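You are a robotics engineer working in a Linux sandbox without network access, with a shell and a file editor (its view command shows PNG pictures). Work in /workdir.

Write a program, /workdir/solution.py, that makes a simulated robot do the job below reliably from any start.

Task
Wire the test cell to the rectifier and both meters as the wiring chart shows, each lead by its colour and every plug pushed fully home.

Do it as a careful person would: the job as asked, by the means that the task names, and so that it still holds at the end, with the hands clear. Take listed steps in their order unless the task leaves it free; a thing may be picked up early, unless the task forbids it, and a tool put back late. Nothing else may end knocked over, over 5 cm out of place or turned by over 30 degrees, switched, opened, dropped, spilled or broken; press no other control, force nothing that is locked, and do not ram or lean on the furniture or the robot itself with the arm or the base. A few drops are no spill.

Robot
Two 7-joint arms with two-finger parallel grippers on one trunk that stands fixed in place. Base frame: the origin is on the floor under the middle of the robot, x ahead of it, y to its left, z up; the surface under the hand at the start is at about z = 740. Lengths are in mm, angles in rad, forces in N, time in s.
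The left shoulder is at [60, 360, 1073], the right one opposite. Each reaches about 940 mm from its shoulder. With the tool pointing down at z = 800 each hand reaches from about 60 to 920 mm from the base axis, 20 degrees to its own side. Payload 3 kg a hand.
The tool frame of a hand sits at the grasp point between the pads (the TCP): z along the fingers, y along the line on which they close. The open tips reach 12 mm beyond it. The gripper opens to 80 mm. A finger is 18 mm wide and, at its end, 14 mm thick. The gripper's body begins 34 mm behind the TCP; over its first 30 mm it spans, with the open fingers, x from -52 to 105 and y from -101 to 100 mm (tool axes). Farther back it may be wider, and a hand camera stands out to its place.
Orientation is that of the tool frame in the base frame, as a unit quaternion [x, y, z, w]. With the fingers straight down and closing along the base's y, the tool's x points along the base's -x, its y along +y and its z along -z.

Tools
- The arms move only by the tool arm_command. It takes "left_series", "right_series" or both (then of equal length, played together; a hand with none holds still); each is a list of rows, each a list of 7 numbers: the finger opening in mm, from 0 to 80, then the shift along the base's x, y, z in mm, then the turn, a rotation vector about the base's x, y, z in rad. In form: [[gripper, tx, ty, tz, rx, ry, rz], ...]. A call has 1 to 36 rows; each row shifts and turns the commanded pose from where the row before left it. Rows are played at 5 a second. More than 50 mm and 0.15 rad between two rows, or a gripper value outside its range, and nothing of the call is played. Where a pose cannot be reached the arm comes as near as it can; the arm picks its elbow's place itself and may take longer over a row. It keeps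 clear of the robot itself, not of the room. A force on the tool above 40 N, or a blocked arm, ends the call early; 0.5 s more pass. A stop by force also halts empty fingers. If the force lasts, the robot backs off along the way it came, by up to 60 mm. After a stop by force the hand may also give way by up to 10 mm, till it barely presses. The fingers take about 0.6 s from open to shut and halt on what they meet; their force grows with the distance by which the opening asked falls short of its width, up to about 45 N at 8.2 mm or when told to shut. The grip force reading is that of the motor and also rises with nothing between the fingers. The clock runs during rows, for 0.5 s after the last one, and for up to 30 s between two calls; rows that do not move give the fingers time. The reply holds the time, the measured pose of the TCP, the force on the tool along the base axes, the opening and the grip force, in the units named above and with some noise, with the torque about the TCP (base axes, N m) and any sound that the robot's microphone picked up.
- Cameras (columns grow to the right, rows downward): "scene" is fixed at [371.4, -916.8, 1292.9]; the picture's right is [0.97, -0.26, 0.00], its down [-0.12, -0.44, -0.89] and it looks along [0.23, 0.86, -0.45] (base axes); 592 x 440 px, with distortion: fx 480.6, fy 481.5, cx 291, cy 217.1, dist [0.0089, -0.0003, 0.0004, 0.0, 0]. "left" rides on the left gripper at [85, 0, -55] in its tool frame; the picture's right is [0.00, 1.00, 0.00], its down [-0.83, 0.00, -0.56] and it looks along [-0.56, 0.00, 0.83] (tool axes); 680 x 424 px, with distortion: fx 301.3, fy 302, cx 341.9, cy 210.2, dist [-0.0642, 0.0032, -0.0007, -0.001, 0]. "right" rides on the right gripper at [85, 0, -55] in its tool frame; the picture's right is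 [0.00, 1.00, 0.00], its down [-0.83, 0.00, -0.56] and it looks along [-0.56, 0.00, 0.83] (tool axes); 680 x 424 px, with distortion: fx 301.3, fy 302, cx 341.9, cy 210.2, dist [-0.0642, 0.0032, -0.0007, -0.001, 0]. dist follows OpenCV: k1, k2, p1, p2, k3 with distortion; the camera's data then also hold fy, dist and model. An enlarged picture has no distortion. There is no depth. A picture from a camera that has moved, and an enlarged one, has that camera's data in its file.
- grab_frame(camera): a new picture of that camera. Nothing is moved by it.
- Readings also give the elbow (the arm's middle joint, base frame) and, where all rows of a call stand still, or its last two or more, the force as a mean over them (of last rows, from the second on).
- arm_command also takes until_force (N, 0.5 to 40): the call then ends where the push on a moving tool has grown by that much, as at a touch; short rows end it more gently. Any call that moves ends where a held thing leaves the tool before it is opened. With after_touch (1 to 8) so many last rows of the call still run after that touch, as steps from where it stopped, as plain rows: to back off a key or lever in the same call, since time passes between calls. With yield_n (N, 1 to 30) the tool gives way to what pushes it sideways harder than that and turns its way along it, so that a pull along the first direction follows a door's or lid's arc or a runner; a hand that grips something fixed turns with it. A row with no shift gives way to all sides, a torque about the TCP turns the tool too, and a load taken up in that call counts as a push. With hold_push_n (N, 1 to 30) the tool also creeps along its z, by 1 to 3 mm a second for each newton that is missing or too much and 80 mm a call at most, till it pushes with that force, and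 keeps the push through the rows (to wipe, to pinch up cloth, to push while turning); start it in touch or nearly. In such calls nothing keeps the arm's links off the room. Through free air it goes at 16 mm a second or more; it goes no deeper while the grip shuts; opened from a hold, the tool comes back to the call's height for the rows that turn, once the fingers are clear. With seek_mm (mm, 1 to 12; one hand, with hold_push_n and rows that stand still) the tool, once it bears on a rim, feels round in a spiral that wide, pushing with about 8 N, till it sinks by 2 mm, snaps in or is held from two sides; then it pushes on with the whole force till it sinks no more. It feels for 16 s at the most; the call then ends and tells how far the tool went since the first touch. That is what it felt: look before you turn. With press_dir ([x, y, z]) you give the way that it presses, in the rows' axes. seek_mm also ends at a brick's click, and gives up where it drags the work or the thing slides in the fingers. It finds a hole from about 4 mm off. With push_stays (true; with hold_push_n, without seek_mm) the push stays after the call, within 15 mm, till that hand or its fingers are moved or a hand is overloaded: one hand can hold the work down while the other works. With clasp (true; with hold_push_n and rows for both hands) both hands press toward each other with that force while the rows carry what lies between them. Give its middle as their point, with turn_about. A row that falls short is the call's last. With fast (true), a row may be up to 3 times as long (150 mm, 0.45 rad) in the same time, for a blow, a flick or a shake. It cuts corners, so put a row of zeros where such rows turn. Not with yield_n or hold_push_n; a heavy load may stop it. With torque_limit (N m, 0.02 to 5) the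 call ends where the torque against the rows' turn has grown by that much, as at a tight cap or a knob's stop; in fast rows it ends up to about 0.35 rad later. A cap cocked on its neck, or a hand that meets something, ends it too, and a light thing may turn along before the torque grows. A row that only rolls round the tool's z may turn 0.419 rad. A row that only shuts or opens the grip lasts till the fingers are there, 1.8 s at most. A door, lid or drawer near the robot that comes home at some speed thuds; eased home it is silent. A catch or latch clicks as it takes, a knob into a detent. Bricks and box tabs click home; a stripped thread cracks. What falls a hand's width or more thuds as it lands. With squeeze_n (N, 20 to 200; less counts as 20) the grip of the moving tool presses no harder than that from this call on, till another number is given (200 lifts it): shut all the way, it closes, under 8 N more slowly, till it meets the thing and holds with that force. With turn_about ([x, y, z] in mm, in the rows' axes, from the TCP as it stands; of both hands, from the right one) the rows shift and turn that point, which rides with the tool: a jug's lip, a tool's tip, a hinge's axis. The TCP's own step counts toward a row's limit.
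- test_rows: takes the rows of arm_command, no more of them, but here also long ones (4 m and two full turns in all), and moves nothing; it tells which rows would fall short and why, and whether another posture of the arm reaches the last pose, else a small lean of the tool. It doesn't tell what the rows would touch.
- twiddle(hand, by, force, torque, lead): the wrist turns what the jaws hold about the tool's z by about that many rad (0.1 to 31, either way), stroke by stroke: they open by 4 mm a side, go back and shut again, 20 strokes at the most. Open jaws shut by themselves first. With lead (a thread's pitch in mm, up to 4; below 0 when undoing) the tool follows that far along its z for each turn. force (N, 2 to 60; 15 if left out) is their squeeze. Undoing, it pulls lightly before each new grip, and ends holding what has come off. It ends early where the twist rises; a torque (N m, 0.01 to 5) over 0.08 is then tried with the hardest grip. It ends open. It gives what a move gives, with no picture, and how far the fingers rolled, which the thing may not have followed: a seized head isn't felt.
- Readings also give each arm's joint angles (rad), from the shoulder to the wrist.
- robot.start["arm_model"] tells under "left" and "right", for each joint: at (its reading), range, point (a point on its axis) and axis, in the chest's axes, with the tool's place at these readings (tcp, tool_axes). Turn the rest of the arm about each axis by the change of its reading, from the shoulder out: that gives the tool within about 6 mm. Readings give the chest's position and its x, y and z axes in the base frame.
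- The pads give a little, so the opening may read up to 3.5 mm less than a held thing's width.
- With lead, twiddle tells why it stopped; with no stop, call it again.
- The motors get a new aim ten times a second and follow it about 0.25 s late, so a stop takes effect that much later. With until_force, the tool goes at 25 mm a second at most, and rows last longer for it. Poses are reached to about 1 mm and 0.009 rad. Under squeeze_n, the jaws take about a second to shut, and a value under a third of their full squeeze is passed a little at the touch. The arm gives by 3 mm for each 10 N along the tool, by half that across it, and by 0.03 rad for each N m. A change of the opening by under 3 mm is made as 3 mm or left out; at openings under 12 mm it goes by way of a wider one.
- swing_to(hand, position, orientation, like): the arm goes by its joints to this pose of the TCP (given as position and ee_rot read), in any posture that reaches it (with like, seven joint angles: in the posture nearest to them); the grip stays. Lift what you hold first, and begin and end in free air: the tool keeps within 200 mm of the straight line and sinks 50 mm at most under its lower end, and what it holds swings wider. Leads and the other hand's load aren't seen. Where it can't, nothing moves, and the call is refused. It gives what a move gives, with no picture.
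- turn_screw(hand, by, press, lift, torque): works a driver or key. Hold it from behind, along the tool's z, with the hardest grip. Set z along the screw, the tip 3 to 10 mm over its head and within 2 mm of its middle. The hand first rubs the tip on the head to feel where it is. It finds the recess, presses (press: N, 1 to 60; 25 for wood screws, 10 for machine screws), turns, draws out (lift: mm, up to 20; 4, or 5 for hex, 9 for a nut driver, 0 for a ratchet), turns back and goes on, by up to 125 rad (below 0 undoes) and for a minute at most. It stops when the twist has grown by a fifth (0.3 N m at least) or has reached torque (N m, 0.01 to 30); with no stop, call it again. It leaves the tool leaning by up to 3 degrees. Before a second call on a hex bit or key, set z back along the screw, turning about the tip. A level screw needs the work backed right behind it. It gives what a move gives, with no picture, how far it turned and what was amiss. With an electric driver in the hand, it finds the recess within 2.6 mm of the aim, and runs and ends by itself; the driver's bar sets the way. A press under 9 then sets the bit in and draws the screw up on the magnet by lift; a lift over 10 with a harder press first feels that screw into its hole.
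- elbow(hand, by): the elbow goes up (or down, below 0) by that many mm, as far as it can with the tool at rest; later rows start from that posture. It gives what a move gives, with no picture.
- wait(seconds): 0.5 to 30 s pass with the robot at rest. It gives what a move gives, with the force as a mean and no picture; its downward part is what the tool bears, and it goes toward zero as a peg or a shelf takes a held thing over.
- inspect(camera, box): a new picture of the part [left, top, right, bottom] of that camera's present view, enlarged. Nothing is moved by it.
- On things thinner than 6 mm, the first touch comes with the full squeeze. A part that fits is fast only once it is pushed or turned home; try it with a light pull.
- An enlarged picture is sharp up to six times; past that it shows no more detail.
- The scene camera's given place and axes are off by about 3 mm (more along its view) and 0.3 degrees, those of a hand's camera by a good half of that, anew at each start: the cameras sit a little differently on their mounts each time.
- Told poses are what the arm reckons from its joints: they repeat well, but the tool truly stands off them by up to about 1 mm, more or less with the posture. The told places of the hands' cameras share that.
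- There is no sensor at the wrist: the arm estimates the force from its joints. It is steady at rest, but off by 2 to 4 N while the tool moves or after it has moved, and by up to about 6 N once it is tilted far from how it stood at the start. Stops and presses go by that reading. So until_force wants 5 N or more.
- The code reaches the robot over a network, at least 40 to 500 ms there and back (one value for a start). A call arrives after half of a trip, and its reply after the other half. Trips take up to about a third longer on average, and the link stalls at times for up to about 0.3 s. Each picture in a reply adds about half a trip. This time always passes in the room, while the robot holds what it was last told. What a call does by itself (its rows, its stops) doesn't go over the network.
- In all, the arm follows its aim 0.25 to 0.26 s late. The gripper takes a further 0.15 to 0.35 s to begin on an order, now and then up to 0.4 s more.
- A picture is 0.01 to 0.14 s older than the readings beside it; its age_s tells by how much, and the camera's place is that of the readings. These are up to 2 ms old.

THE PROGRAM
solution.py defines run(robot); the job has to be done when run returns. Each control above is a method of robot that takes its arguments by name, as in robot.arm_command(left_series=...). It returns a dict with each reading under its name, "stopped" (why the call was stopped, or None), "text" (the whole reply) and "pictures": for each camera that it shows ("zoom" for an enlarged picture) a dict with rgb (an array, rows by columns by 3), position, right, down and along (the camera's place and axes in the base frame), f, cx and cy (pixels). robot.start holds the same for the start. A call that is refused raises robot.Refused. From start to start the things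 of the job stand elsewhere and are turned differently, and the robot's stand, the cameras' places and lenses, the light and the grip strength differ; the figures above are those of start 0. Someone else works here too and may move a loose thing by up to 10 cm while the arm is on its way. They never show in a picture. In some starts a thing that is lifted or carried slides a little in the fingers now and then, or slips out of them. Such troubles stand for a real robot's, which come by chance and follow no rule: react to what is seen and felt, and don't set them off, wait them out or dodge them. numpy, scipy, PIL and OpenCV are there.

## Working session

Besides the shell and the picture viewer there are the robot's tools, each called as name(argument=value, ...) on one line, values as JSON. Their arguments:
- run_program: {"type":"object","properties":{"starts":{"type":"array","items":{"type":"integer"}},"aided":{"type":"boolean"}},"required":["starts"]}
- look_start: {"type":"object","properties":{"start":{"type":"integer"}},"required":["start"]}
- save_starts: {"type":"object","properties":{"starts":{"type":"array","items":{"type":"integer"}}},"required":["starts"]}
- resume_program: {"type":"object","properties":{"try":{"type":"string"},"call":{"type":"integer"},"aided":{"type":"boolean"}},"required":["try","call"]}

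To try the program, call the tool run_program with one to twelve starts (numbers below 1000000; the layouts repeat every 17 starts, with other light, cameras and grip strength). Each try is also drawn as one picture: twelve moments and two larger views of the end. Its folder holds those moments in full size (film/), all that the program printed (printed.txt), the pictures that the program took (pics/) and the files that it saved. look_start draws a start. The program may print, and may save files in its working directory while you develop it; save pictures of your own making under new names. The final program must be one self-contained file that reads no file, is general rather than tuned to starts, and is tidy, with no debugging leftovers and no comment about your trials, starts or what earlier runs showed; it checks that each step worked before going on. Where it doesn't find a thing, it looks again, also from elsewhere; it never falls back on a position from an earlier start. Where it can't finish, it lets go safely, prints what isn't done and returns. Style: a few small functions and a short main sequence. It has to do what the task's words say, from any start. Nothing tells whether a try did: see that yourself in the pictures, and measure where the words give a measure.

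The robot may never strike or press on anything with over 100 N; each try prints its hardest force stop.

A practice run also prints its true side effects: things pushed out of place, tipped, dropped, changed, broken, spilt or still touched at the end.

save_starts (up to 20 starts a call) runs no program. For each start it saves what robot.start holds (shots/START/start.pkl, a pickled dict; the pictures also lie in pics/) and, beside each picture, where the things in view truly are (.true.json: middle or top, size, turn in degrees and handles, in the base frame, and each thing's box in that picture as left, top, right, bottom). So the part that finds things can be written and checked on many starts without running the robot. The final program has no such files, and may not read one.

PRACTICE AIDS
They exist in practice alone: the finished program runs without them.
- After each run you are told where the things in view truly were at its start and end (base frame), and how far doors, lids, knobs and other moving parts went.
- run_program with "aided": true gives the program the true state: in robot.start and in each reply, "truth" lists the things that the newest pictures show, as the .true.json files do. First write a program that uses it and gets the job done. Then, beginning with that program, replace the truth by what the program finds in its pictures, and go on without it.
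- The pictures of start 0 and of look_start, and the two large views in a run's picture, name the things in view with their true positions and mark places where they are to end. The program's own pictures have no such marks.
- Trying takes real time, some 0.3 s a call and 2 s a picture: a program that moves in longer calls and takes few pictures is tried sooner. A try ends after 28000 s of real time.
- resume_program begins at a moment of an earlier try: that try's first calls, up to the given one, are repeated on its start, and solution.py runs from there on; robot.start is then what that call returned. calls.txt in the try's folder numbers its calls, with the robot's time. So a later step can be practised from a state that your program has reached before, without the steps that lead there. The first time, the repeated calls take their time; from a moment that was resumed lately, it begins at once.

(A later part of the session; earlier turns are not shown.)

View /workdir/view/a.png

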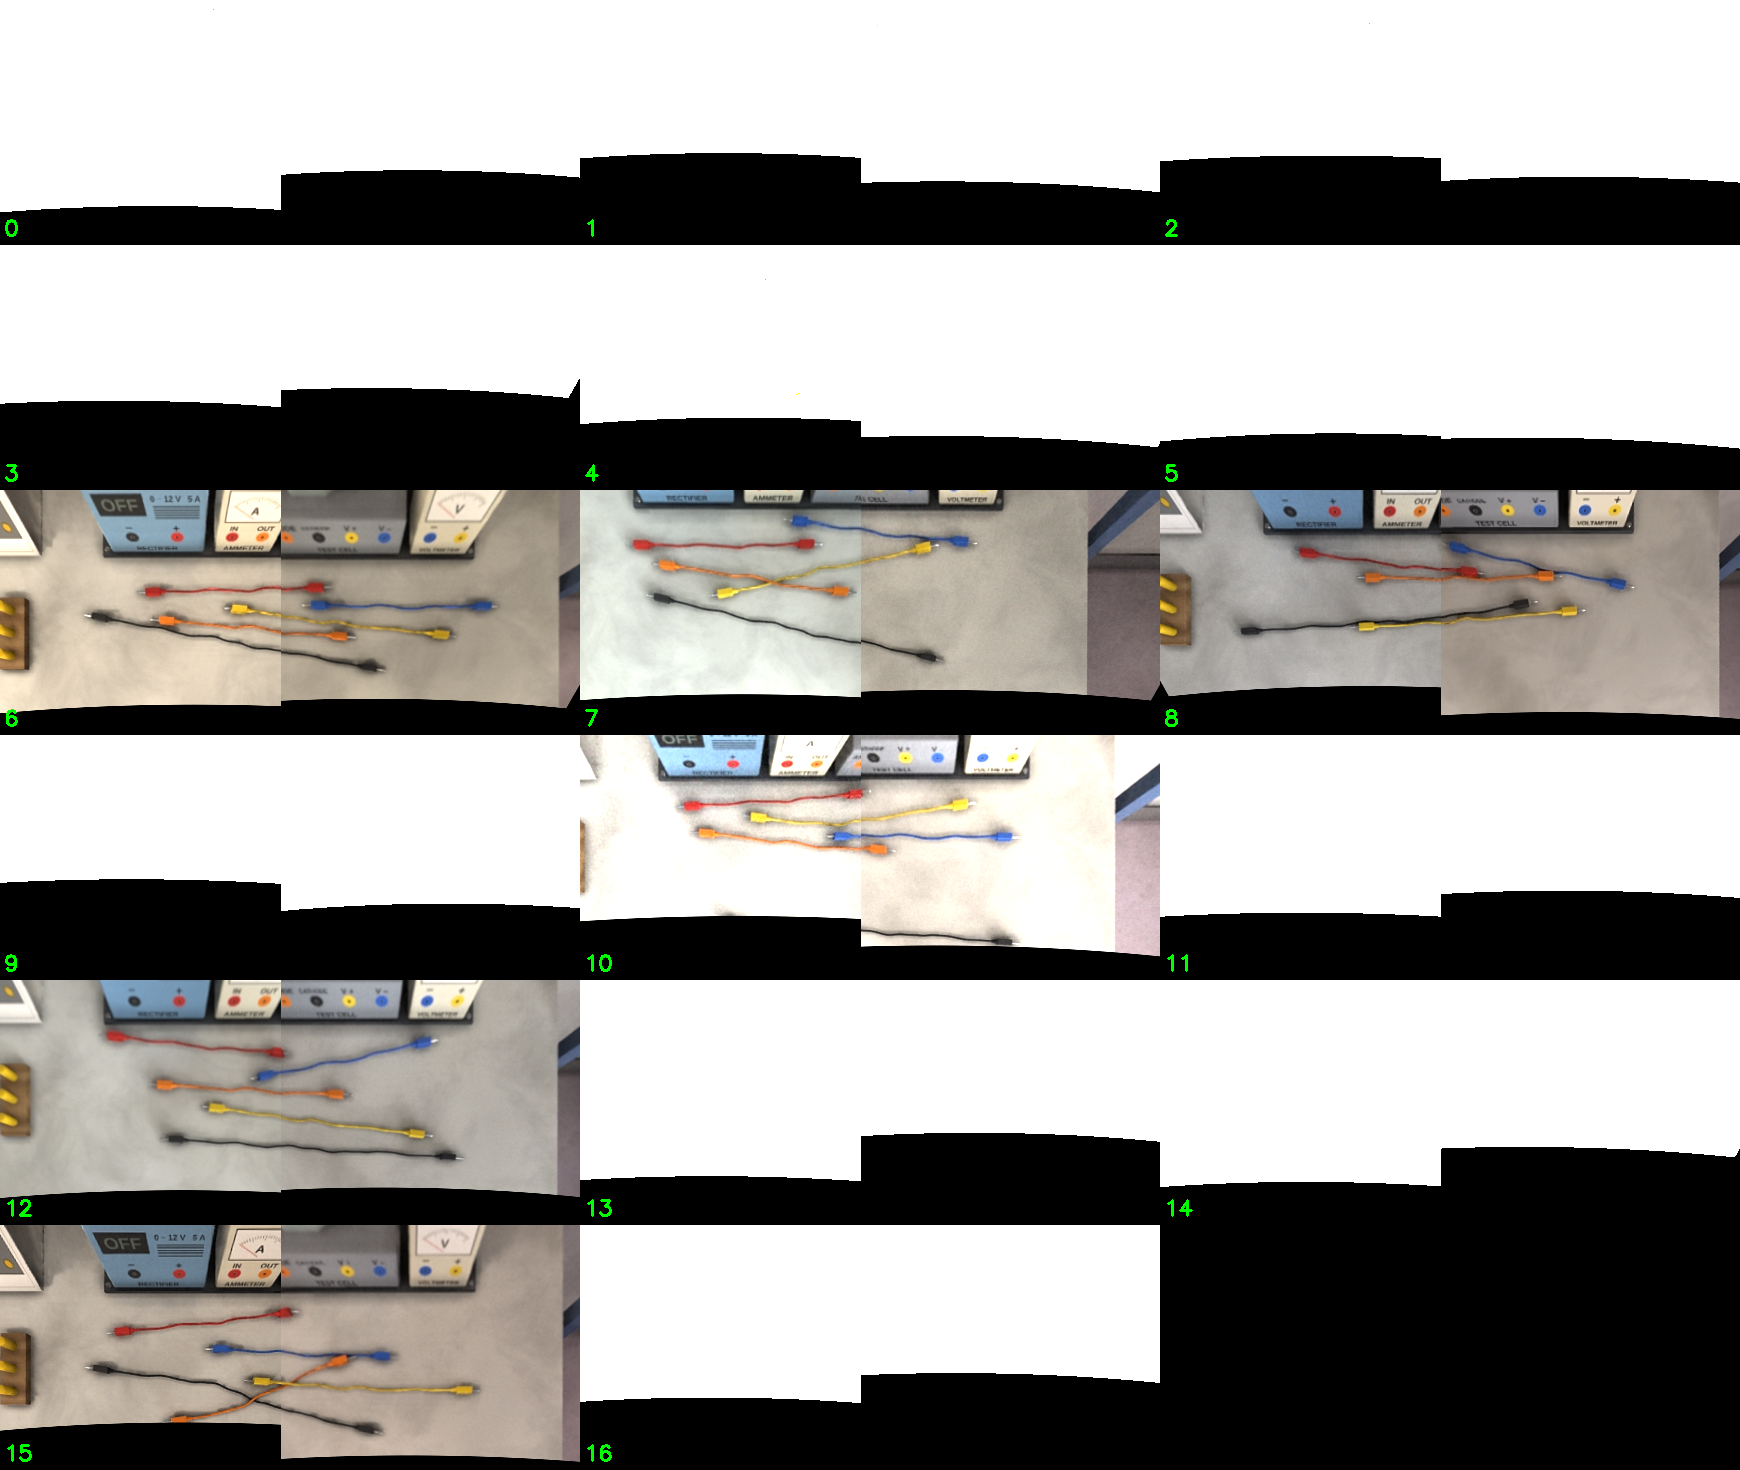

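```bash
cd /workdir && ls -la . src dev && cat src/10_head.py src/20_see.py
```

```text
.:
total 80
drwxr-xr-x  9 agent agent  4096 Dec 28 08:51 .
drwxr-xr-x 22 root  root   4096 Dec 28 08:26 ..
drwxr-xr-x  2 agent agent  4096 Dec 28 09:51 dev
drwxr-xr-x  2 agent agent  4096 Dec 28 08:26 pics
drwxr-xr-x 28 agent agent  4096 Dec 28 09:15 runs
drwxr-xr-x 19 agent agent  4096 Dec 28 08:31 shots
-rw-r--r--  1 agent agent 42454 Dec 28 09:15 solution.py
drwxr-xr-x  2 agent agent  4096 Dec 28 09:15 src
drwxr-xr-x  3 agent agent  4096 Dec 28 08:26 start0
drwxr-xr-x  2 agent agent  4096 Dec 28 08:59 view

dev:
total 76
drwxr-xr-x 2 agent agent 4096 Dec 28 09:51 .
drwxr-xr-x 9 agent agent 4096 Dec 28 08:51 ..
-rw-r--r-- 1 agent agent 2848 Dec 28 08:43 base.py
-rwxr-xr-x 1 agent agent  198 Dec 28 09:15 build.sh
-rw-r--r-- 1 agent agent  850 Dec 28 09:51 calls.py
-rw-r--r-- 1 agent agent 1194 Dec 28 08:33 cam.py
-rw-r--r-- 1 agent agent 2774 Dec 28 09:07 exp2.py
-rw-r--r-- 1 agent agent 4762 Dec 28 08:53 exp_base.py
-rwxr-xr-x 1 agent agent  319 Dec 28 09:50 log.sh
-rw-r--r-- 1 agent agent  753 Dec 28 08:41 mont.py
-rw-r--r-- 1 agent agent 1128 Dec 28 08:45 t1.py
-rw-r--r-- 1 agent agent 1580 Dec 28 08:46 t2.py
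-rw-r--r-- 1 agent agent 1479 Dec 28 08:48 t3.py
-rw-r--r-- 1 agent agent 2638 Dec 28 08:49 t4.py
-rw-r--r-- 1 agent agent 2395 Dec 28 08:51 t5.py
-rw-r--r-- 1 agent agent 1086 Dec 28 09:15 t6.py
-rw-r--r-- 1 agent agent 4332 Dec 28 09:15 trace.py

src:
total 52
drwxr-xr-x 2 agent agent  4096 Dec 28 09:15 .
drwxr-xr-x 9 agent agent  4096 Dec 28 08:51 ..
-rw-r--r-- 1 agent agent  4024 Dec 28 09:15 10_head.py
-rw-r--r-- 1 agent agent  9020 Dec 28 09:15 20_see.py
-rw-r--r-- 1 agent agent  3552 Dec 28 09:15 30_move.py
-rw-r--r-- 1 agent agent 11248 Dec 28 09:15 40_plan.py
-rw-r--r-- 1 agent agent 10278 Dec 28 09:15 50_do.py
"""Wire the test cell: each lead joins the two sockets of its colour, as the chart shows.

The hand cameras find the row of sockets and the loose plugs. The leads are wired one by one,
the nearest first; plugs that lie too close to the instruments, or where another lead is going
to hang, are moved beforehand. The bench is looked at anew after every step.
Lengths are in mm, angles in rad, forces in N.
"""
import itertools
from dataclasses import dataclass, field, replace

import cv2
import numpy as np
from numpy.linalg import norm
from scipy.optimize import least_squares
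from scipy.spatial.transform import Rotation

UP = np.array([0.0, 0.0, 1.0])
DEG = np.pi / 180
BENCH = 740.0               # roughly; the true level is felt

# The leads, and their sockets along the row of instruments, counted from the voltmeter's end.
HUES = {"red": 2, "orange": 25, "yellow": 48, "blue": 222}
COLOURS = [*HUES, "black"]
CABLES = {"red": 280, "orange": 300, "yellow": 360, "blue": 280, "black": 500}
SOCKETS = [("yellow", 0), ("blue", 54), ("blue", 135), ("yellow", 193), ("black", 251),
           ("orange", 309), ("orange", 390), ("red", 444), ("red", 542), ("black", 622)]
SOCKET_HEIGHT = 48.0
BOARD = (-55.0, 700.0)      # along the row: what the instruments and their board take up
WORKPLACE = (-225.0, 825.0)  # along the row: the part of the bench that belongs to this job
LOOP = 200.0                # how far a wired lead hangs out in front of its sockets

# A plug: its square body, the pin ahead of it and the sleeve behind it.
HALF_WIDTH, HALF_BODY, PIN, SLEEVE = 6.5, 15.0, 18.0, 10.0

# The hand, in its tool frame.
CAMERA = np.array([85.0, 0.0, -55.0])
HEEL = np.array([9.0, 0.0, 12.0])       # the fingers' lowest edge while the hand leans forward
TILT = 28 * DEG                         # the lean at which the hand clears both bench and instruments


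def heading(yaw):
    return np.array([np.cos(yaw), np.sin(yaw), 0.0])


def level_axes(yaw):
    """Ahead, to the left and up, as rows."""
    return np.array([heading(yaw), heading(yaw + np.pi / 2), UP])


def wrap(angle):
    return (angle + np.pi) % (2 * np.pi) - np.pi


def attitude(yaw, tilt=TILT):
    """The tool's orientation when it faces yaw, its fingers leaning forward by tilt."""
    return Rotation.from_euler("z", yaw) * Rotation.from_euler("y", np.pi - tilt)


def grid(*axes):
    return np.array(list(itertools.product(*axes)), float)


def climb(score, start, steps, rounds=4):
    """Local search for the best score, halving the steps each round."""
    best, top = np.array(start, float), score(np.array(start, float))
    moves = np.vstack([np.diag(steps), -np.diag(steps)])
    for _ in range(rounds):
        for _ in range(12):
            scores = [score(best + move) for move in moves]
            if max(scores) <= top:
                break
            best, top = best + moves[np.argmax(scores)], max(scores)
        moves = moves / 2
    return best, top


def sockets_of(colour):
    return [index for index, socket in enumerate(SOCKETS) if socket[0] == colour]


@dataclass
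class Panel:
    """The row of instruments: its first socket and the way that plugs go in."""
    origin: np.ndarray
    yaw: float

    @property
    def bench(self):
        return self.origin[2] - SOCKET_HEIGHT

    def at(self, out, along, height):
        """The point so far in front of the faces, along the row and above the bench."""
        return (self.origin - out * heading(self.yaw) + along * heading(self.yaw + np.pi / 2)
                + (height - SOCKET_HEIGHT) * UP)

    def local(self, points):
        """The inverse of at()."""
        return (points - self.origin) @ level_axes(self.yaw).T * (-1, 1, 1) + SOCKET_HEIGHT * UP

    def socket(self, index):
        return self.at(0, SOCKETS[index][1], SOCKET_HEIGHT)


@dataclass
class Plug:
    """A loose plug: the middle of its body, the way its pin points, and where it belongs."""
    colour: str
    centre: np.ndarray
    yaw: float
    match: float
    socket: int = None
# ---------------------------------------------------------------- seeing

class View:
    """An enlarged picture from a hand camera, balanced so that the bench is a grey of 1."""

    def __init__(self, picture, origin, white):
        self.rgb = (picture["rgb"] / white).astype(np.float32)
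        self.origin = origin
        self.axes = np.array([picture["right"], picture["down"], picture["along"]])
        self.focal, self.middle = picture["f"], np.array([picture["cx"], picture["cy"]])
        self.size = np.array(self.rgb.shape[1::-1])
        self.masks = {}

    def pixels(self, points):
        local = (points - self.origin) @ self.axes.T
        return local[..., :2] / np.maximum(local[..., 2:], 1) * self.focal + self.middle

    def sees(self, points, margin=0):
        pixels = self.pixels(points)
        return np.all((pixels >= margin) & (pixels < self.size - margin), axis=-1)

    def on_level(self, pixels, z):
        rays = np.column_stack([(pixels - self.middle) / self.focal, np.ones(len(pixels))]) @ self.axes
        return self.origin + rays * ((z - self.origin[2]) / rays[:, 2:])

    def sample(self, image, points):
        """The image's values at a two-dimensional array of points."""
        return cv2.remap(image, self.pixels(points).astype(np.float32), None, cv2.INTER_LINEAR)

    def mask(self, colour):
        """How much each pixel looks like a lead of this colour, from 0 to 1."""
        if not self.masks:
            hue, saturation, value = cv2.split(cv2.cvtColor(cv2.GaussianBlur(self.rgb, (0, 0), 0.7), cv2.COLOR_RGB2HSV))
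            vivid = np.clip((saturation - 0.3) / 0.25, 0, 1) * (value > 0.2)
            for name, middle in HUES.items():
                self.masks[name] = vivid * (np.abs((hue - middle + 180) % 360 - 180) < 11)
            small = cv2.resize(np.clip(value * 128, 0, 255).astype(np.uint8), None, fx=0.125, fy=0.125)
            around = cv2.resize(cv2.medianBlur(small, 21), tuple(self.size)) / np.float32(128)
            self.masks["black"] = np.clip((0.6 - value / np.maximum(around, 0.5)) / 0.25, 0, 1) * (1 - vivid)
        return self.masks[colour]


def camera_shift(view, tcp, rotation, opening):
    """How far the camera sits off its mount (tool axes), from the edges of the two dark pads."""
    seam, tip, back = opening / 2 + 10, 11.0, 8.0
    bright, dark = [], []
    for side in (-1, 1):
        for z in np.linspace(-4, 10, 12):
            bright.append((back, side * (seam + 0.6), z))
            dark.append((back, side * (seam - 0.6), z))
        for y in np.linspace(1, 3, 5):
            bright += [(back, side * (seam + y), tip - 0.6), (back, side * (seam - y), tip + 0.6)]
            dark += [(back, side * (seam + y), tip + 0.6), (back, side * (seam - y), tip - 0.6)]
    points = np.array(bright + dark)
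    signs = np.repeat([1, -1], len(bright)) / len(bright)
    grey = cv2.GaussianBlur(view.rgb.mean(axis=2), (0, 0), 2)
    shift = np.zeros(3)
    for step in (0.7, 0.12):
        shifts = shift + step * grid(*[range(-9, 10)] * 3)
        contrast = view.sample(grey, tcp + (points - shifts[:, None]) @ rotation.as_matrix().T) @ signs
        shift = shifts[np.argmax(contrast)]
    return shift


def coloured_spots(view):
    """The middles of all patches that could be a coloured socket."""
    for colour in HUES:
        _, _, boxes, middles = cv2.connectedComponentsWithStats((view.mask(colour) > 0.5).astype(np.uint8))
        for (_, _, width, height, area), middle in zip(boxes[1:], middles[1:]):
            if 30 < area < 1500 and area > 0.55 * width * height and max(width, height) < 3 * min(width, height):
                yield colour, middle


def find_panel(views, levels):
    """Fit the row of sockets to the coloured spots, on one of these bench levels; None if it isn't there."""
    guesses = [(view, pixel, index) for view in views for colour, pixel in coloured_spots(view)
               for index in sockets_of(colour)]
    if not guesses:
        return None
    along = np.array([SOCKETS[index][1] for _, _, index in guesses], float)
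    most, panel, voters = 0, None, []
    for z in np.add(levels, SOCKET_HEIGHT):
        spots = np.vstack([view.on_level(pixel[None], z) for view, pixel, _ in guesses])
        for yaw in np.arange(-15, 15.1, 0.75) * DEG:
            origins = spots - along[:, None] * heading(yaw + np.pi / 2)
            votes = np.clip(1 - np.sum((origins[:, None] - origins) ** 2, axis=2) / 7 ** 2, 0, 1)
            first = np.argmax(votes.sum(axis=1))
            if votes[first].sum() > most:
                most, panel, voters = votes[first].sum(), Panel(origins[first], yaw), np.flatnonzero(votes[first])
    agreeing = [guesses[i] for i in voters]
    if len({index for _, _, index in agreeing}) < 6:
        return None

    def shifted(by):
        return Panel(panel.origin + [by[0], by[1], 0], panel.yaw + by[2])

    def misfit(by):
        return np.ravel([view.pixels(shifted(by).socket(index)) - pixel for view, pixel, index in agreeing])

    return shifted(least_squares(misfit, np.zeros(3), loss="soft_l1", x_scale=[1, 1, 0.003]).x)


def rod(x0, radius0, x1, radius1):
    turns = np.linspace(0, 2 * np.pi, 8, endpoint=False)
    return np.array([(x, r * np.cos(t), r * np.sin(t)) for x, r in ((x0, radius0), (x1, radius1)) for t in turns])


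PLUG_BODY = np.vstack([grid(*[(-size + 1.2 * (axis != flat), size - 1.2 * (axis != flat))
                              for axis, size in enumerate((HALF_BODY, HALF_WIDTH, HALF_WIDTH))])
                       for flat in range(3)])
PLUG_SHAPE = [PLUG_BODY, rod(-HALF_BODY, 4.5, -HALF_BODY - SLEEVE, 3),
              rod(-HALF_BODY - SLEEVE, 2, -HALF_BODY - SLEEVE - 8, 2)]


class Outline:
    """Compares the outline of a plug with its colour's pixels around one place in a view."""

    def __init__(self, view, colour, near):
        self.view = view
        corners = view.pixels(near + grid((-45, 45), (-45, 45), (-8, 8)))
        self.corner = np.clip(corners.min(axis=0), 0, view.size - 1).astype(int)
        right, bottom = np.clip(corners.max(axis=0), self.corner + 1, view.size).astype(int)
        window = np.s_[self.corner[1]:bottom, self.corner[0]:right]
        self.own = view.mask(colour)[window]
        self.hidden = np.max([view.mask(other)[window] for other in COLOURS if other != colour], axis=0)
        self.gain = self.own - (1 - self.own) * (1 - self.hidden)

    def draw(self, centre, yaw, parts=PLUG_SHAPE):
        canvas = np.zeros(self.own.shape, np.uint8)
        for part in parts:
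            pixels = (self.view.pixels(centre + part @ level_axes(yaw)) - self.corner) * 16
            cv2.fillConvexPoly(canvas, cv2.convexHull(pixels.astype(np.int32)), 255, cv2.LINE_AA, 4)
        return canvas.astype(np.float32) / 255

    def score(self, centre, yaw):
        return float(np.vdot(self.draw(centre, yaw), self.gain))

    def match(self, centre, yaw):
        """Near 1 where the colour fills the outline and doesn't spread beyond it."""
        shape = self.draw(centre, yaw)
        rim = np.clip(self.draw(centre, yaw, [PLUG_BODY * (1.35, 1.6, 1.6)]) - shape, 0, 1)
        filled = np.vdot(shape, np.maximum(self.own, self.hidden / 2))
        return float(filled / (shape.sum() + np.vdot(rim, self.own) + 1))


def fit_plug(view, colour, near):
    """The lying plug that best explains the picture around this place."""
    outline = Outline(view, colour, near)
    turns = np.linspace(-np.pi, np.pi, 16, endpoint=False)
    first = max(turns, key=lambda yaw: outline.score(near, yaw))
    fits = [climb(lambda p: outline.score(near + [p[0], p[1], 0], p[2]), [0, 0, yaw], [2, 2, 0.12])
            for yaw in (first, first + np.pi)]
    (x, y, yaw), _ = max(fits, key=lambda fit: fit[1])
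    centre = near + [x, y, 0]
    return Plug(colour, centre, wrap(yaw), outline.match(centre, yaw))


CELL = 1.5
CHART = np.stack(np.meshgrid(np.arange(-45, 490, CELL), np.arange(*WORKPLACE, CELL), indexing="ij"), axis=-1)


def on_board(out, along):
    return (out < 14) & (along > BOARD[0]) & (along < BOARD[1])


def from_above(view, panel, colour):
    """The bench's cells as points, and how much of this colour the view shows on each."""
    places = panel.at(CHART[..., :1], CHART[..., 1:], HALF_WIDTH)
    return places, view.sample(view.mask(colour), places) * ~on_board(CHART[..., 0], CHART[..., 1])


def find_plugs(view, panel, colour):
    """The plugs of one colour that lie on the bench in a view."""
    places, cover = from_above(view, panel, colour)
    thick = cv2.GaussianBlur(cover, (0, 0), 3.3)
    peaks = (thick == cv2.dilate(thick, np.ones((17, 17)))) & (thick > 0.55) & view.sees(places, 4)
    strongest = sorted(zip(*np.nonzero(peaks)), key=lambda at: -thick[at])[:8]
    plugs = [fit_plug(view, colour, places[at]) for at in strongest]
    return [plug for plug in plugs if plug.match > 0.62 and not on_board(*panel.local(plug.centre)[:2])
            and view.sees(plug.centre + np.outer([-28, 28], heading(plug.yaw)), 4).all()]
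```

```bash
cd /workdir && cat src/30_move.py src/40_plan.py
```

```text
# ---------------------------------------------------------------- moving

class Setback(Exception):
    """A step didn't work: the hands come clear and the bench is looked at anew."""


class Hand:
    """One arm with its gripper and its camera. A pose is a position with a rotation."""

    def __init__(self, robot, side, readings):
        self.robot, self.side, self.readings = robot, side, readings
        self.sign = 1 if side == "left" else -1
        self.jaws, self.camera, self.white = 80.0, CAMERA, None

    @property
    def position(self):
        return np.array(self.readings[self.side + "_position"], float)

    @property
    def rotation(self):
        return Rotation.from_quat(self.readings[self.side + "_ee_rot"])

    @property
    def opening(self):
        return self.readings[self.side + "_opening"]

    def rows(self, way, step=48.0, turn=0.14):
        """The rows that lead through a list of poses."""
        rows, position, rotation = [], self.position, self.rotation
        for goal, facing in way:
            shift, twist = goal - position, (facing * rotation.inv()).as_rotvec()
            count = int(np.ceil(max(1, norm(shift) / step, norm(twist) / turn)))
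            rows += [[float(value) for value in (self.jaws, *shift / count, *twist / count)]] * count
            position, rotation = goal, facing
        return rows

    def go(self, *way):
        """Move through free air."""
        travel({self: way})

    def shift(self, by):
        self.go((self.position + by, self.rotation))

    def feel(self, by, force, step=4.0):
        """Move slowly until the hand meets this force."""
        return self.play(self.rows([(self.position + by, self.rotation)], step), until_force=force)

    def set_jaws(self, opening):
        self.jaws = opening
        self.play([[opening, 0, 0, 0, 0, 0, 0]])

    def play(self, rows, **options):
        reply = self.robot.arm_command(**{self.side + "_series": rows}, **options)
        self.readings.update(reply)
        return reply

    def look(self, box):
        picture = self.robot.inspect(camera=self.side, box=box)["pictures"]["zoom"]
        if self.white is None:
            self.white = np.median(picture["rgb"][:250].reshape(-1, 3), axis=0)
        return View(picture, self.position + self.rotation.apply(self.camera), self.white)


def series(ways, **limits):
    """The rows for one hand or both, made equally long."""
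    rows = {hand: hand.rows(way, **limits) for hand, way in ways.items()}
    length = max(map(len, rows.values()))
    return {hand.side + "_series": own + [[hand.jaws, 0, 0, 0, 0, 0, 0]] * (length - len(own))
            for hand, own in rows.items()}


def travel(ways):
    """Move each hand along its way at the same time, and make sure that they got there."""
    hand, rows = next(iter(ways)), series(ways)
    for first in range(0, len(rows[hand.side + "_series"]), 36):
        reply = hand.robot.arm_command(**{name: own[first:first + 36] for name, own in rows.items()})
        hand.readings.update(reply)
        if reply["stopped"] or "out of reach" in reply["text"]:
            raise Setback("a move ended early")


def reachable(ways):
    reply = next(iter(ways)).robot.test_rows(**series(ways, step=np.inf, turn=np.inf))
    return "every row is in reach" in reply["text"]


def raised(pose, by):
    return pose[0] + by * UP, pose[1]


def placing(point, held, rotation):
    """The pose that brings a point of the tool frame to a point of the room."""
    return point - rotation.apply(held), rotation


# ---------------------------------------------------------------- planning

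HAND_SHAPE = np.vstack([grid((-20, 20), np.linspace(-102, 102, 13), (-34,)),
                        grid((-32, 32), np.linspace(-102, 102, 13), (-70, -100)),
                        grid((-51, 97), (-25, 0, 25), (-47,))])
PLUG_PLAN = np.vstack([grid((-15, -5, 5, 15), (-6, 6), (0,)), grid((-22, 24, 32), (0,), (0,))])
CARRY_HEIGHT = 75.0
GOOD_GRIP = 4.0             # a grip that costs more than this isn't tried


@dataclass
class Job:
    """What is known so far."""
    hands: list
    panel: Panel
    order: list = None                              # the colours, as they are to be wired
    home: set = field(default_factory=set)          # the sockets that have their plug
    plugs: list = field(default_factory=list)       # the loose plugs of the latest survey
    cover: dict = field(default_factory=dict)       # for each colour, where it lies on the bench
    tried: list = field(default_factory=list)       # the heels' places and yaws of earlier attempts
    laid_aside: list = field(default_factory=list)  # the sockets whose plugs were moved out of the way

    def open_sockets(self, colour):
        return [index for index in sockets_of(colour) if index not in self.home]

    def parking(self, busy):
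        """The way on which the idle hand makes room."""
        return {hand: [(np.array([430, hand.sign * 470, self.panel.bench + 360]), attitude(0, 0))]
                for hand in self.hands if hand is not busy}


@dataclass
class Grip:
    """A way to take a plug: the heel's place, the hand's yaw and the opening to come with."""
    heel: np.ndarray
    yaw: float
    jaws: float
    backwards: bool
    cost: float

    @property
    def pose(self):
        return placing(self.heel, HEEL, attitude(self.yaw))


def fits(job, pose, jaws, margin=4.0):
    """Whether the hand in this pose keeps off the instruments, the seated plugs and the neighbours."""
    fingers = [(x, side * (jaws / 2 + thick), z) for x, z, outer in ((-9, 12, 14), (9, 12, 14), (-10, -20, 22))
               for side in (-1, 1) for thick in (0, outer)]
    out, along, height = job.panel.local(pose[0] + pose[1].apply(np.vstack([HAND_SHAPE, fingers]))).T
    blocked = (along > BOARD[0]) & (along < BOARD[1]) & (out < margin + 10 * (height < 11))
    blocked |= (along < WORKPLACE[0]) & (out < 110) | (along > WORKPLACE[1]) | (out < -70)
    for index in job.home:
        blocked |= (np.abs(along - SOCKETS[index][1]) < 14) & (out < 42 + margin) & (height < 58)
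    return not blocked.any()


def cables_in(job, colour, origin, yaw, ahead, half_width):
    """The share of a rectangle on the bench that leads of other colours cover."""
    points = origin + grid(np.arange(*ahead, 2.0), np.arange(-half_width, half_width, 2.0), (0,)) @ level_axes(yaw)
    cells = ((job.panel.local(points)[:, :2] - CHART[0, 0]) / CELL).round().astype(int)
    rows, columns = np.clip(cells, 0, np.subtract(CHART.shape[:2], 1)).T
    return np.max([job.cover[other][rows, columns] for other in COLOURS if other != colour], axis=0).mean()


def plugs_in(job, socket, origin, yaw, ahead, half_width):
    """How many loose plugs, but for the one of this socket, reach into a rectangle on the bench."""
    outlines = [(other.centre + PLUG_PLAN @ level_axes(other.yaw) - origin) @ level_axes(yaw).T
                for other in job.plugs if other.socket != socket]
    return sum(np.any((x > ahead[0]) & (x < ahead[1]) & (np.abs(y) < half_width)) for x, y, _ in map(np.transpose, outlines))


def repeats(job, heel, yaw):
    return sum(norm(heel - place) < 10 and abs(wrap(yaw - earlier)) < 20 * DEG for place, earlier in job.tried)


def grip_at(job, plug, offset, backwards=False):
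    """The grip that is turned by offset from the plug's axis; the closing jaws turn the plug into line."""
    yaw, skew = wrap(plug.yaw + offset + np.pi * backwards), abs(offset) / DEG
    jaws = 22 + 0.66 * skew
    heel = plug.centre - (HALF_BODY - min(skew, 45) / 6.5) * heading(yaw)
    swept = (heel, yaw, (-7, 17), jaws / 2 + 16)
    cables = cables_in(job, plug.colour, *swept)
    heel[2] = job.panel.bench + (5.0 if cables > 0.01 else 3.0)
    cost = ((skew / 35) ** 2 + max(0, abs(wrap(yaw - job.panel.yaw)) / DEG - 45) / 60 + 6 * cables
            + GOOD_GRIP * plugs_in(job, plug.socket, *swept) + 1.5 * repeats(job, heel, yaw) + backwards)
    return Grip(heel, yaw, jaws, backwards, cost)


def grips(job, plug, ways_round=(False,)):
    """All grips on a plug that there is room for, the best first."""
    found = [grip_at(job, plug, offset * DEG, backwards) for backwards in ways_round
             for offset in (0, -15, 15, -30, 30, -42, 42, -54, 54)]
    return sorted((grip for grip in found if grip.cost < GOOD_GRIP and fits(job, grip.pose, grip.jaws)),
                  key=lambda grip: grip.cost)


def held_middle(job, grip):
    """Where the middle of the plug's body sits in the tool frame, if the grip goes as planned."""
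    middle = grip.heel + HALF_BODY * heading(grip.yaw)
    middle[2] = job.panel.bench + HALF_WIDTH
    return grip.pose[1].inv().apply(middle - grip.pose[0])


def carrying_way(job, start, goal):
    """Up, across and down to the goal, first backing away if there is no room to turn; or None."""
    lifted, above = (raised(pose, job.panel.bench + CARRY_HEIGHT + 12 - pose[0][2]) for pose in (start, goal))
    out, along, height = job.panel.local(lifted[0])
    twist = (above[1] * lifted[1].inv()).as_rotvec()
    for corner in (lifted[0], job.panel.at(max(out, 130), along, height)):
        between = [(corner + share * (above[0] - corner), Rotation.from_rotvec(share * twist) * lifted[1])
                   for share in np.linspace(0, 1, 12)]
        if all(fits(job, pose, 12) for pose in [*between, goal]):
            return [lifted, *([] if corner is lifted[0] else [between[0]]), above, goal]
    return None


def hands_for(job, *points):
    """Both hands, the one first on whose side the points lie."""
    return sorted(job.hands, key=lambda hand: -hand.sign * sum(point[1] for point in points))


def first_route(job, options):
    """The first hand, grip and goal that work, of a list of grips with their goals; or None."""
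    roomy = ((grip, goal, carrying_way(job, grip.pose, goal)) for grip, goal in options)
    for grip, goal, way in itertools.islice((option for option in roomy if option[2]), 8):
        for hand in hands_for(job, grip.heel, goal[0]):
            if reachable({hand: [raised(grip.pose, 150), grip.pose, *way], **job.parking(hand)}):
                return hand, grip, goal
    return None


def facing_socket(job, index, middle, gap, lift=0.0):
    """The pose that holds the pin's tip this gap away from a socket."""
    point = job.panel.at(gap + PIN + HALF_BODY, SOCKETS[index][1], SOCKET_HEIGHT + lift)
    return placing(point, middle, attitude(job.panel.yaw))


def route_to_socket(job, plug):
    return first_route(job, [(grip, facing_socket(job, plug.socket, held_middle(job, grip), 55, -20))
                             for grip in grips(job, plug)])


def under_loop(job, colour, point, socket=None):
    """Whether a point, or the way from it to a socket, lies where this lead hangs once it is wired."""
    out, along, _ = job.panel.local(point)
    ends = [along, along if socket is None else SOCKETS[socket][1]]
    low, high = (SOCKETS[index][1] for index in sockets_of(colour))
    return out < LOOP and max(ends) > low - 35 and min(ends) < high + 35


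def in_the_way(job, plug):
    """Whether a lead that is to be wired before this plug's would trap it."""
    return any(job.open_sockets(colour) and under_loop(job, colour, plug.centre, plug.socket)
               for colour in job.order[:job.order.index(plug.colour)])


def resting_places(job, plug):
    """Free places in front of a plug's socket, as costs with plugs that lie there; the best first."""
    partner, = set(sockets_of(plug.colour)) - {plug.socket}
    side = np.sign(plug.socket - partner)
    anchor = job.panel.at(40, SOCKETS[partner][1], 0)
    places = []
    for out, aside, turn in grid(range(140, 350, 25), range(-75, 76, 25), (50, 80, 110)):
        centre = job.panel.at(out, SOCKETS[plug.socket][1] + side * aside, HALF_WIDTH)
        there = replace(plug, centre=centre, yaw=job.panel.yaw + side * turn * DEG)
        if partner in job.home and norm(centre - anchor) > CABLES[plug.colour] - 90:
            continue
        around = (centre, there.yaw, (-35, 40), 30)
        loops = sum(under_loop(job, colour, centre + 25 * heading(job.panel.yaw))
                    for colour in job.order[:job.order.index(plug.colour)])
        cost = (out / 100 + abs(aside - 25) / 100 + turn / 60 + 3 * loops + 2 * (norm(centre - plug.centre) < 30)
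                + 12 * cables_in(job, plug.colour, *around) + 3 * plugs_in(job, plug.socket, *around))
        places.append((cost, there))
    return sorted(places, key=lambda place: place[0])


def route_aside(job, plug):
    places = resting_places(job, plug)
    best_by_yaw = {there.yaw: (cost, there) for cost, there in reversed(places)}.values()
    options = [(grip.cost + cost + 2 * grip.backwards * (abs(there.yaw) < 60 * DEG), grip,
                placing(there.centre + 2 * UP, held_middle(job, grip), attitude(there.yaw + np.pi * grip.backwards)))
               for grip in grips(job, plug, (False, True)) for cost, there in best_by_yaw]
    return first_route(job, [option[1:] for option in sorted(options, key=lambda option: option[0])])


def hook_pose(job, plug, yaw):
    """The shut fingers' pose behind a plug, or as far over it as there is room for; with the shortfall."""
    askew = plug.yaw - yaw
    behind = HALF_BODY * abs(np.cos(askew)) + HALF_WIDTH * abs(np.sin(askew)) + 6
    for short, tilt in grid(range(0, 15), (28, 32, 35)):
        pose = placing(plug.centre + (behind - short) * heading(yaw) + 0.5 * UP, HEEL, attitude(yaw, tilt * DEG))
        if fits(job, pose, 0, margin=3):
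            return pose, short
    return None, None


def best_rake(job, plug):
    """The hand, yaw and length of the stroke after which the plug is best to take; or None."""
    strokes = []
    for yaw in job.panel.yaw + DEG * np.array([0, -25, 25, -50, 50, -80, 80]):
        pose, short = hook_pose(job, plug, yaw)
        for length in (30, 45, 60, 80, 100, 125) if pose else ():
            moved = replace(plug, centre=plug.centre - length * heading(yaw))
            if fits(job, (pose[0] - length * heading(yaw), pose[1]), 0, margin=3):
                cost = (min([grip.cost for grip in grips(job, moved)] + [2 * GOOD_GRIP]) + length / 60 + short / 6
                        + abs(yaw - job.panel.yaw) + repeats(job, plug.centre, yaw)
                        + 2 * plugs_in(job, plug.socket, plug.centre, yaw, (-length - 10, 30), 20))
                strokes.append((cost, yaw, length, pose))
    for _, yaw, length, pose in sorted(strokes, key=lambda stroke: stroke[0])[:6]:
        for hand in hands_for(job, plug.centre):
            way = [raised(pose, 150), pose, (pose[0] - length * heading(yaw), pose[1])]
            if reachable({hand: way, **job.parking(hand)}):
                return hand, yaw, length
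    return None
```

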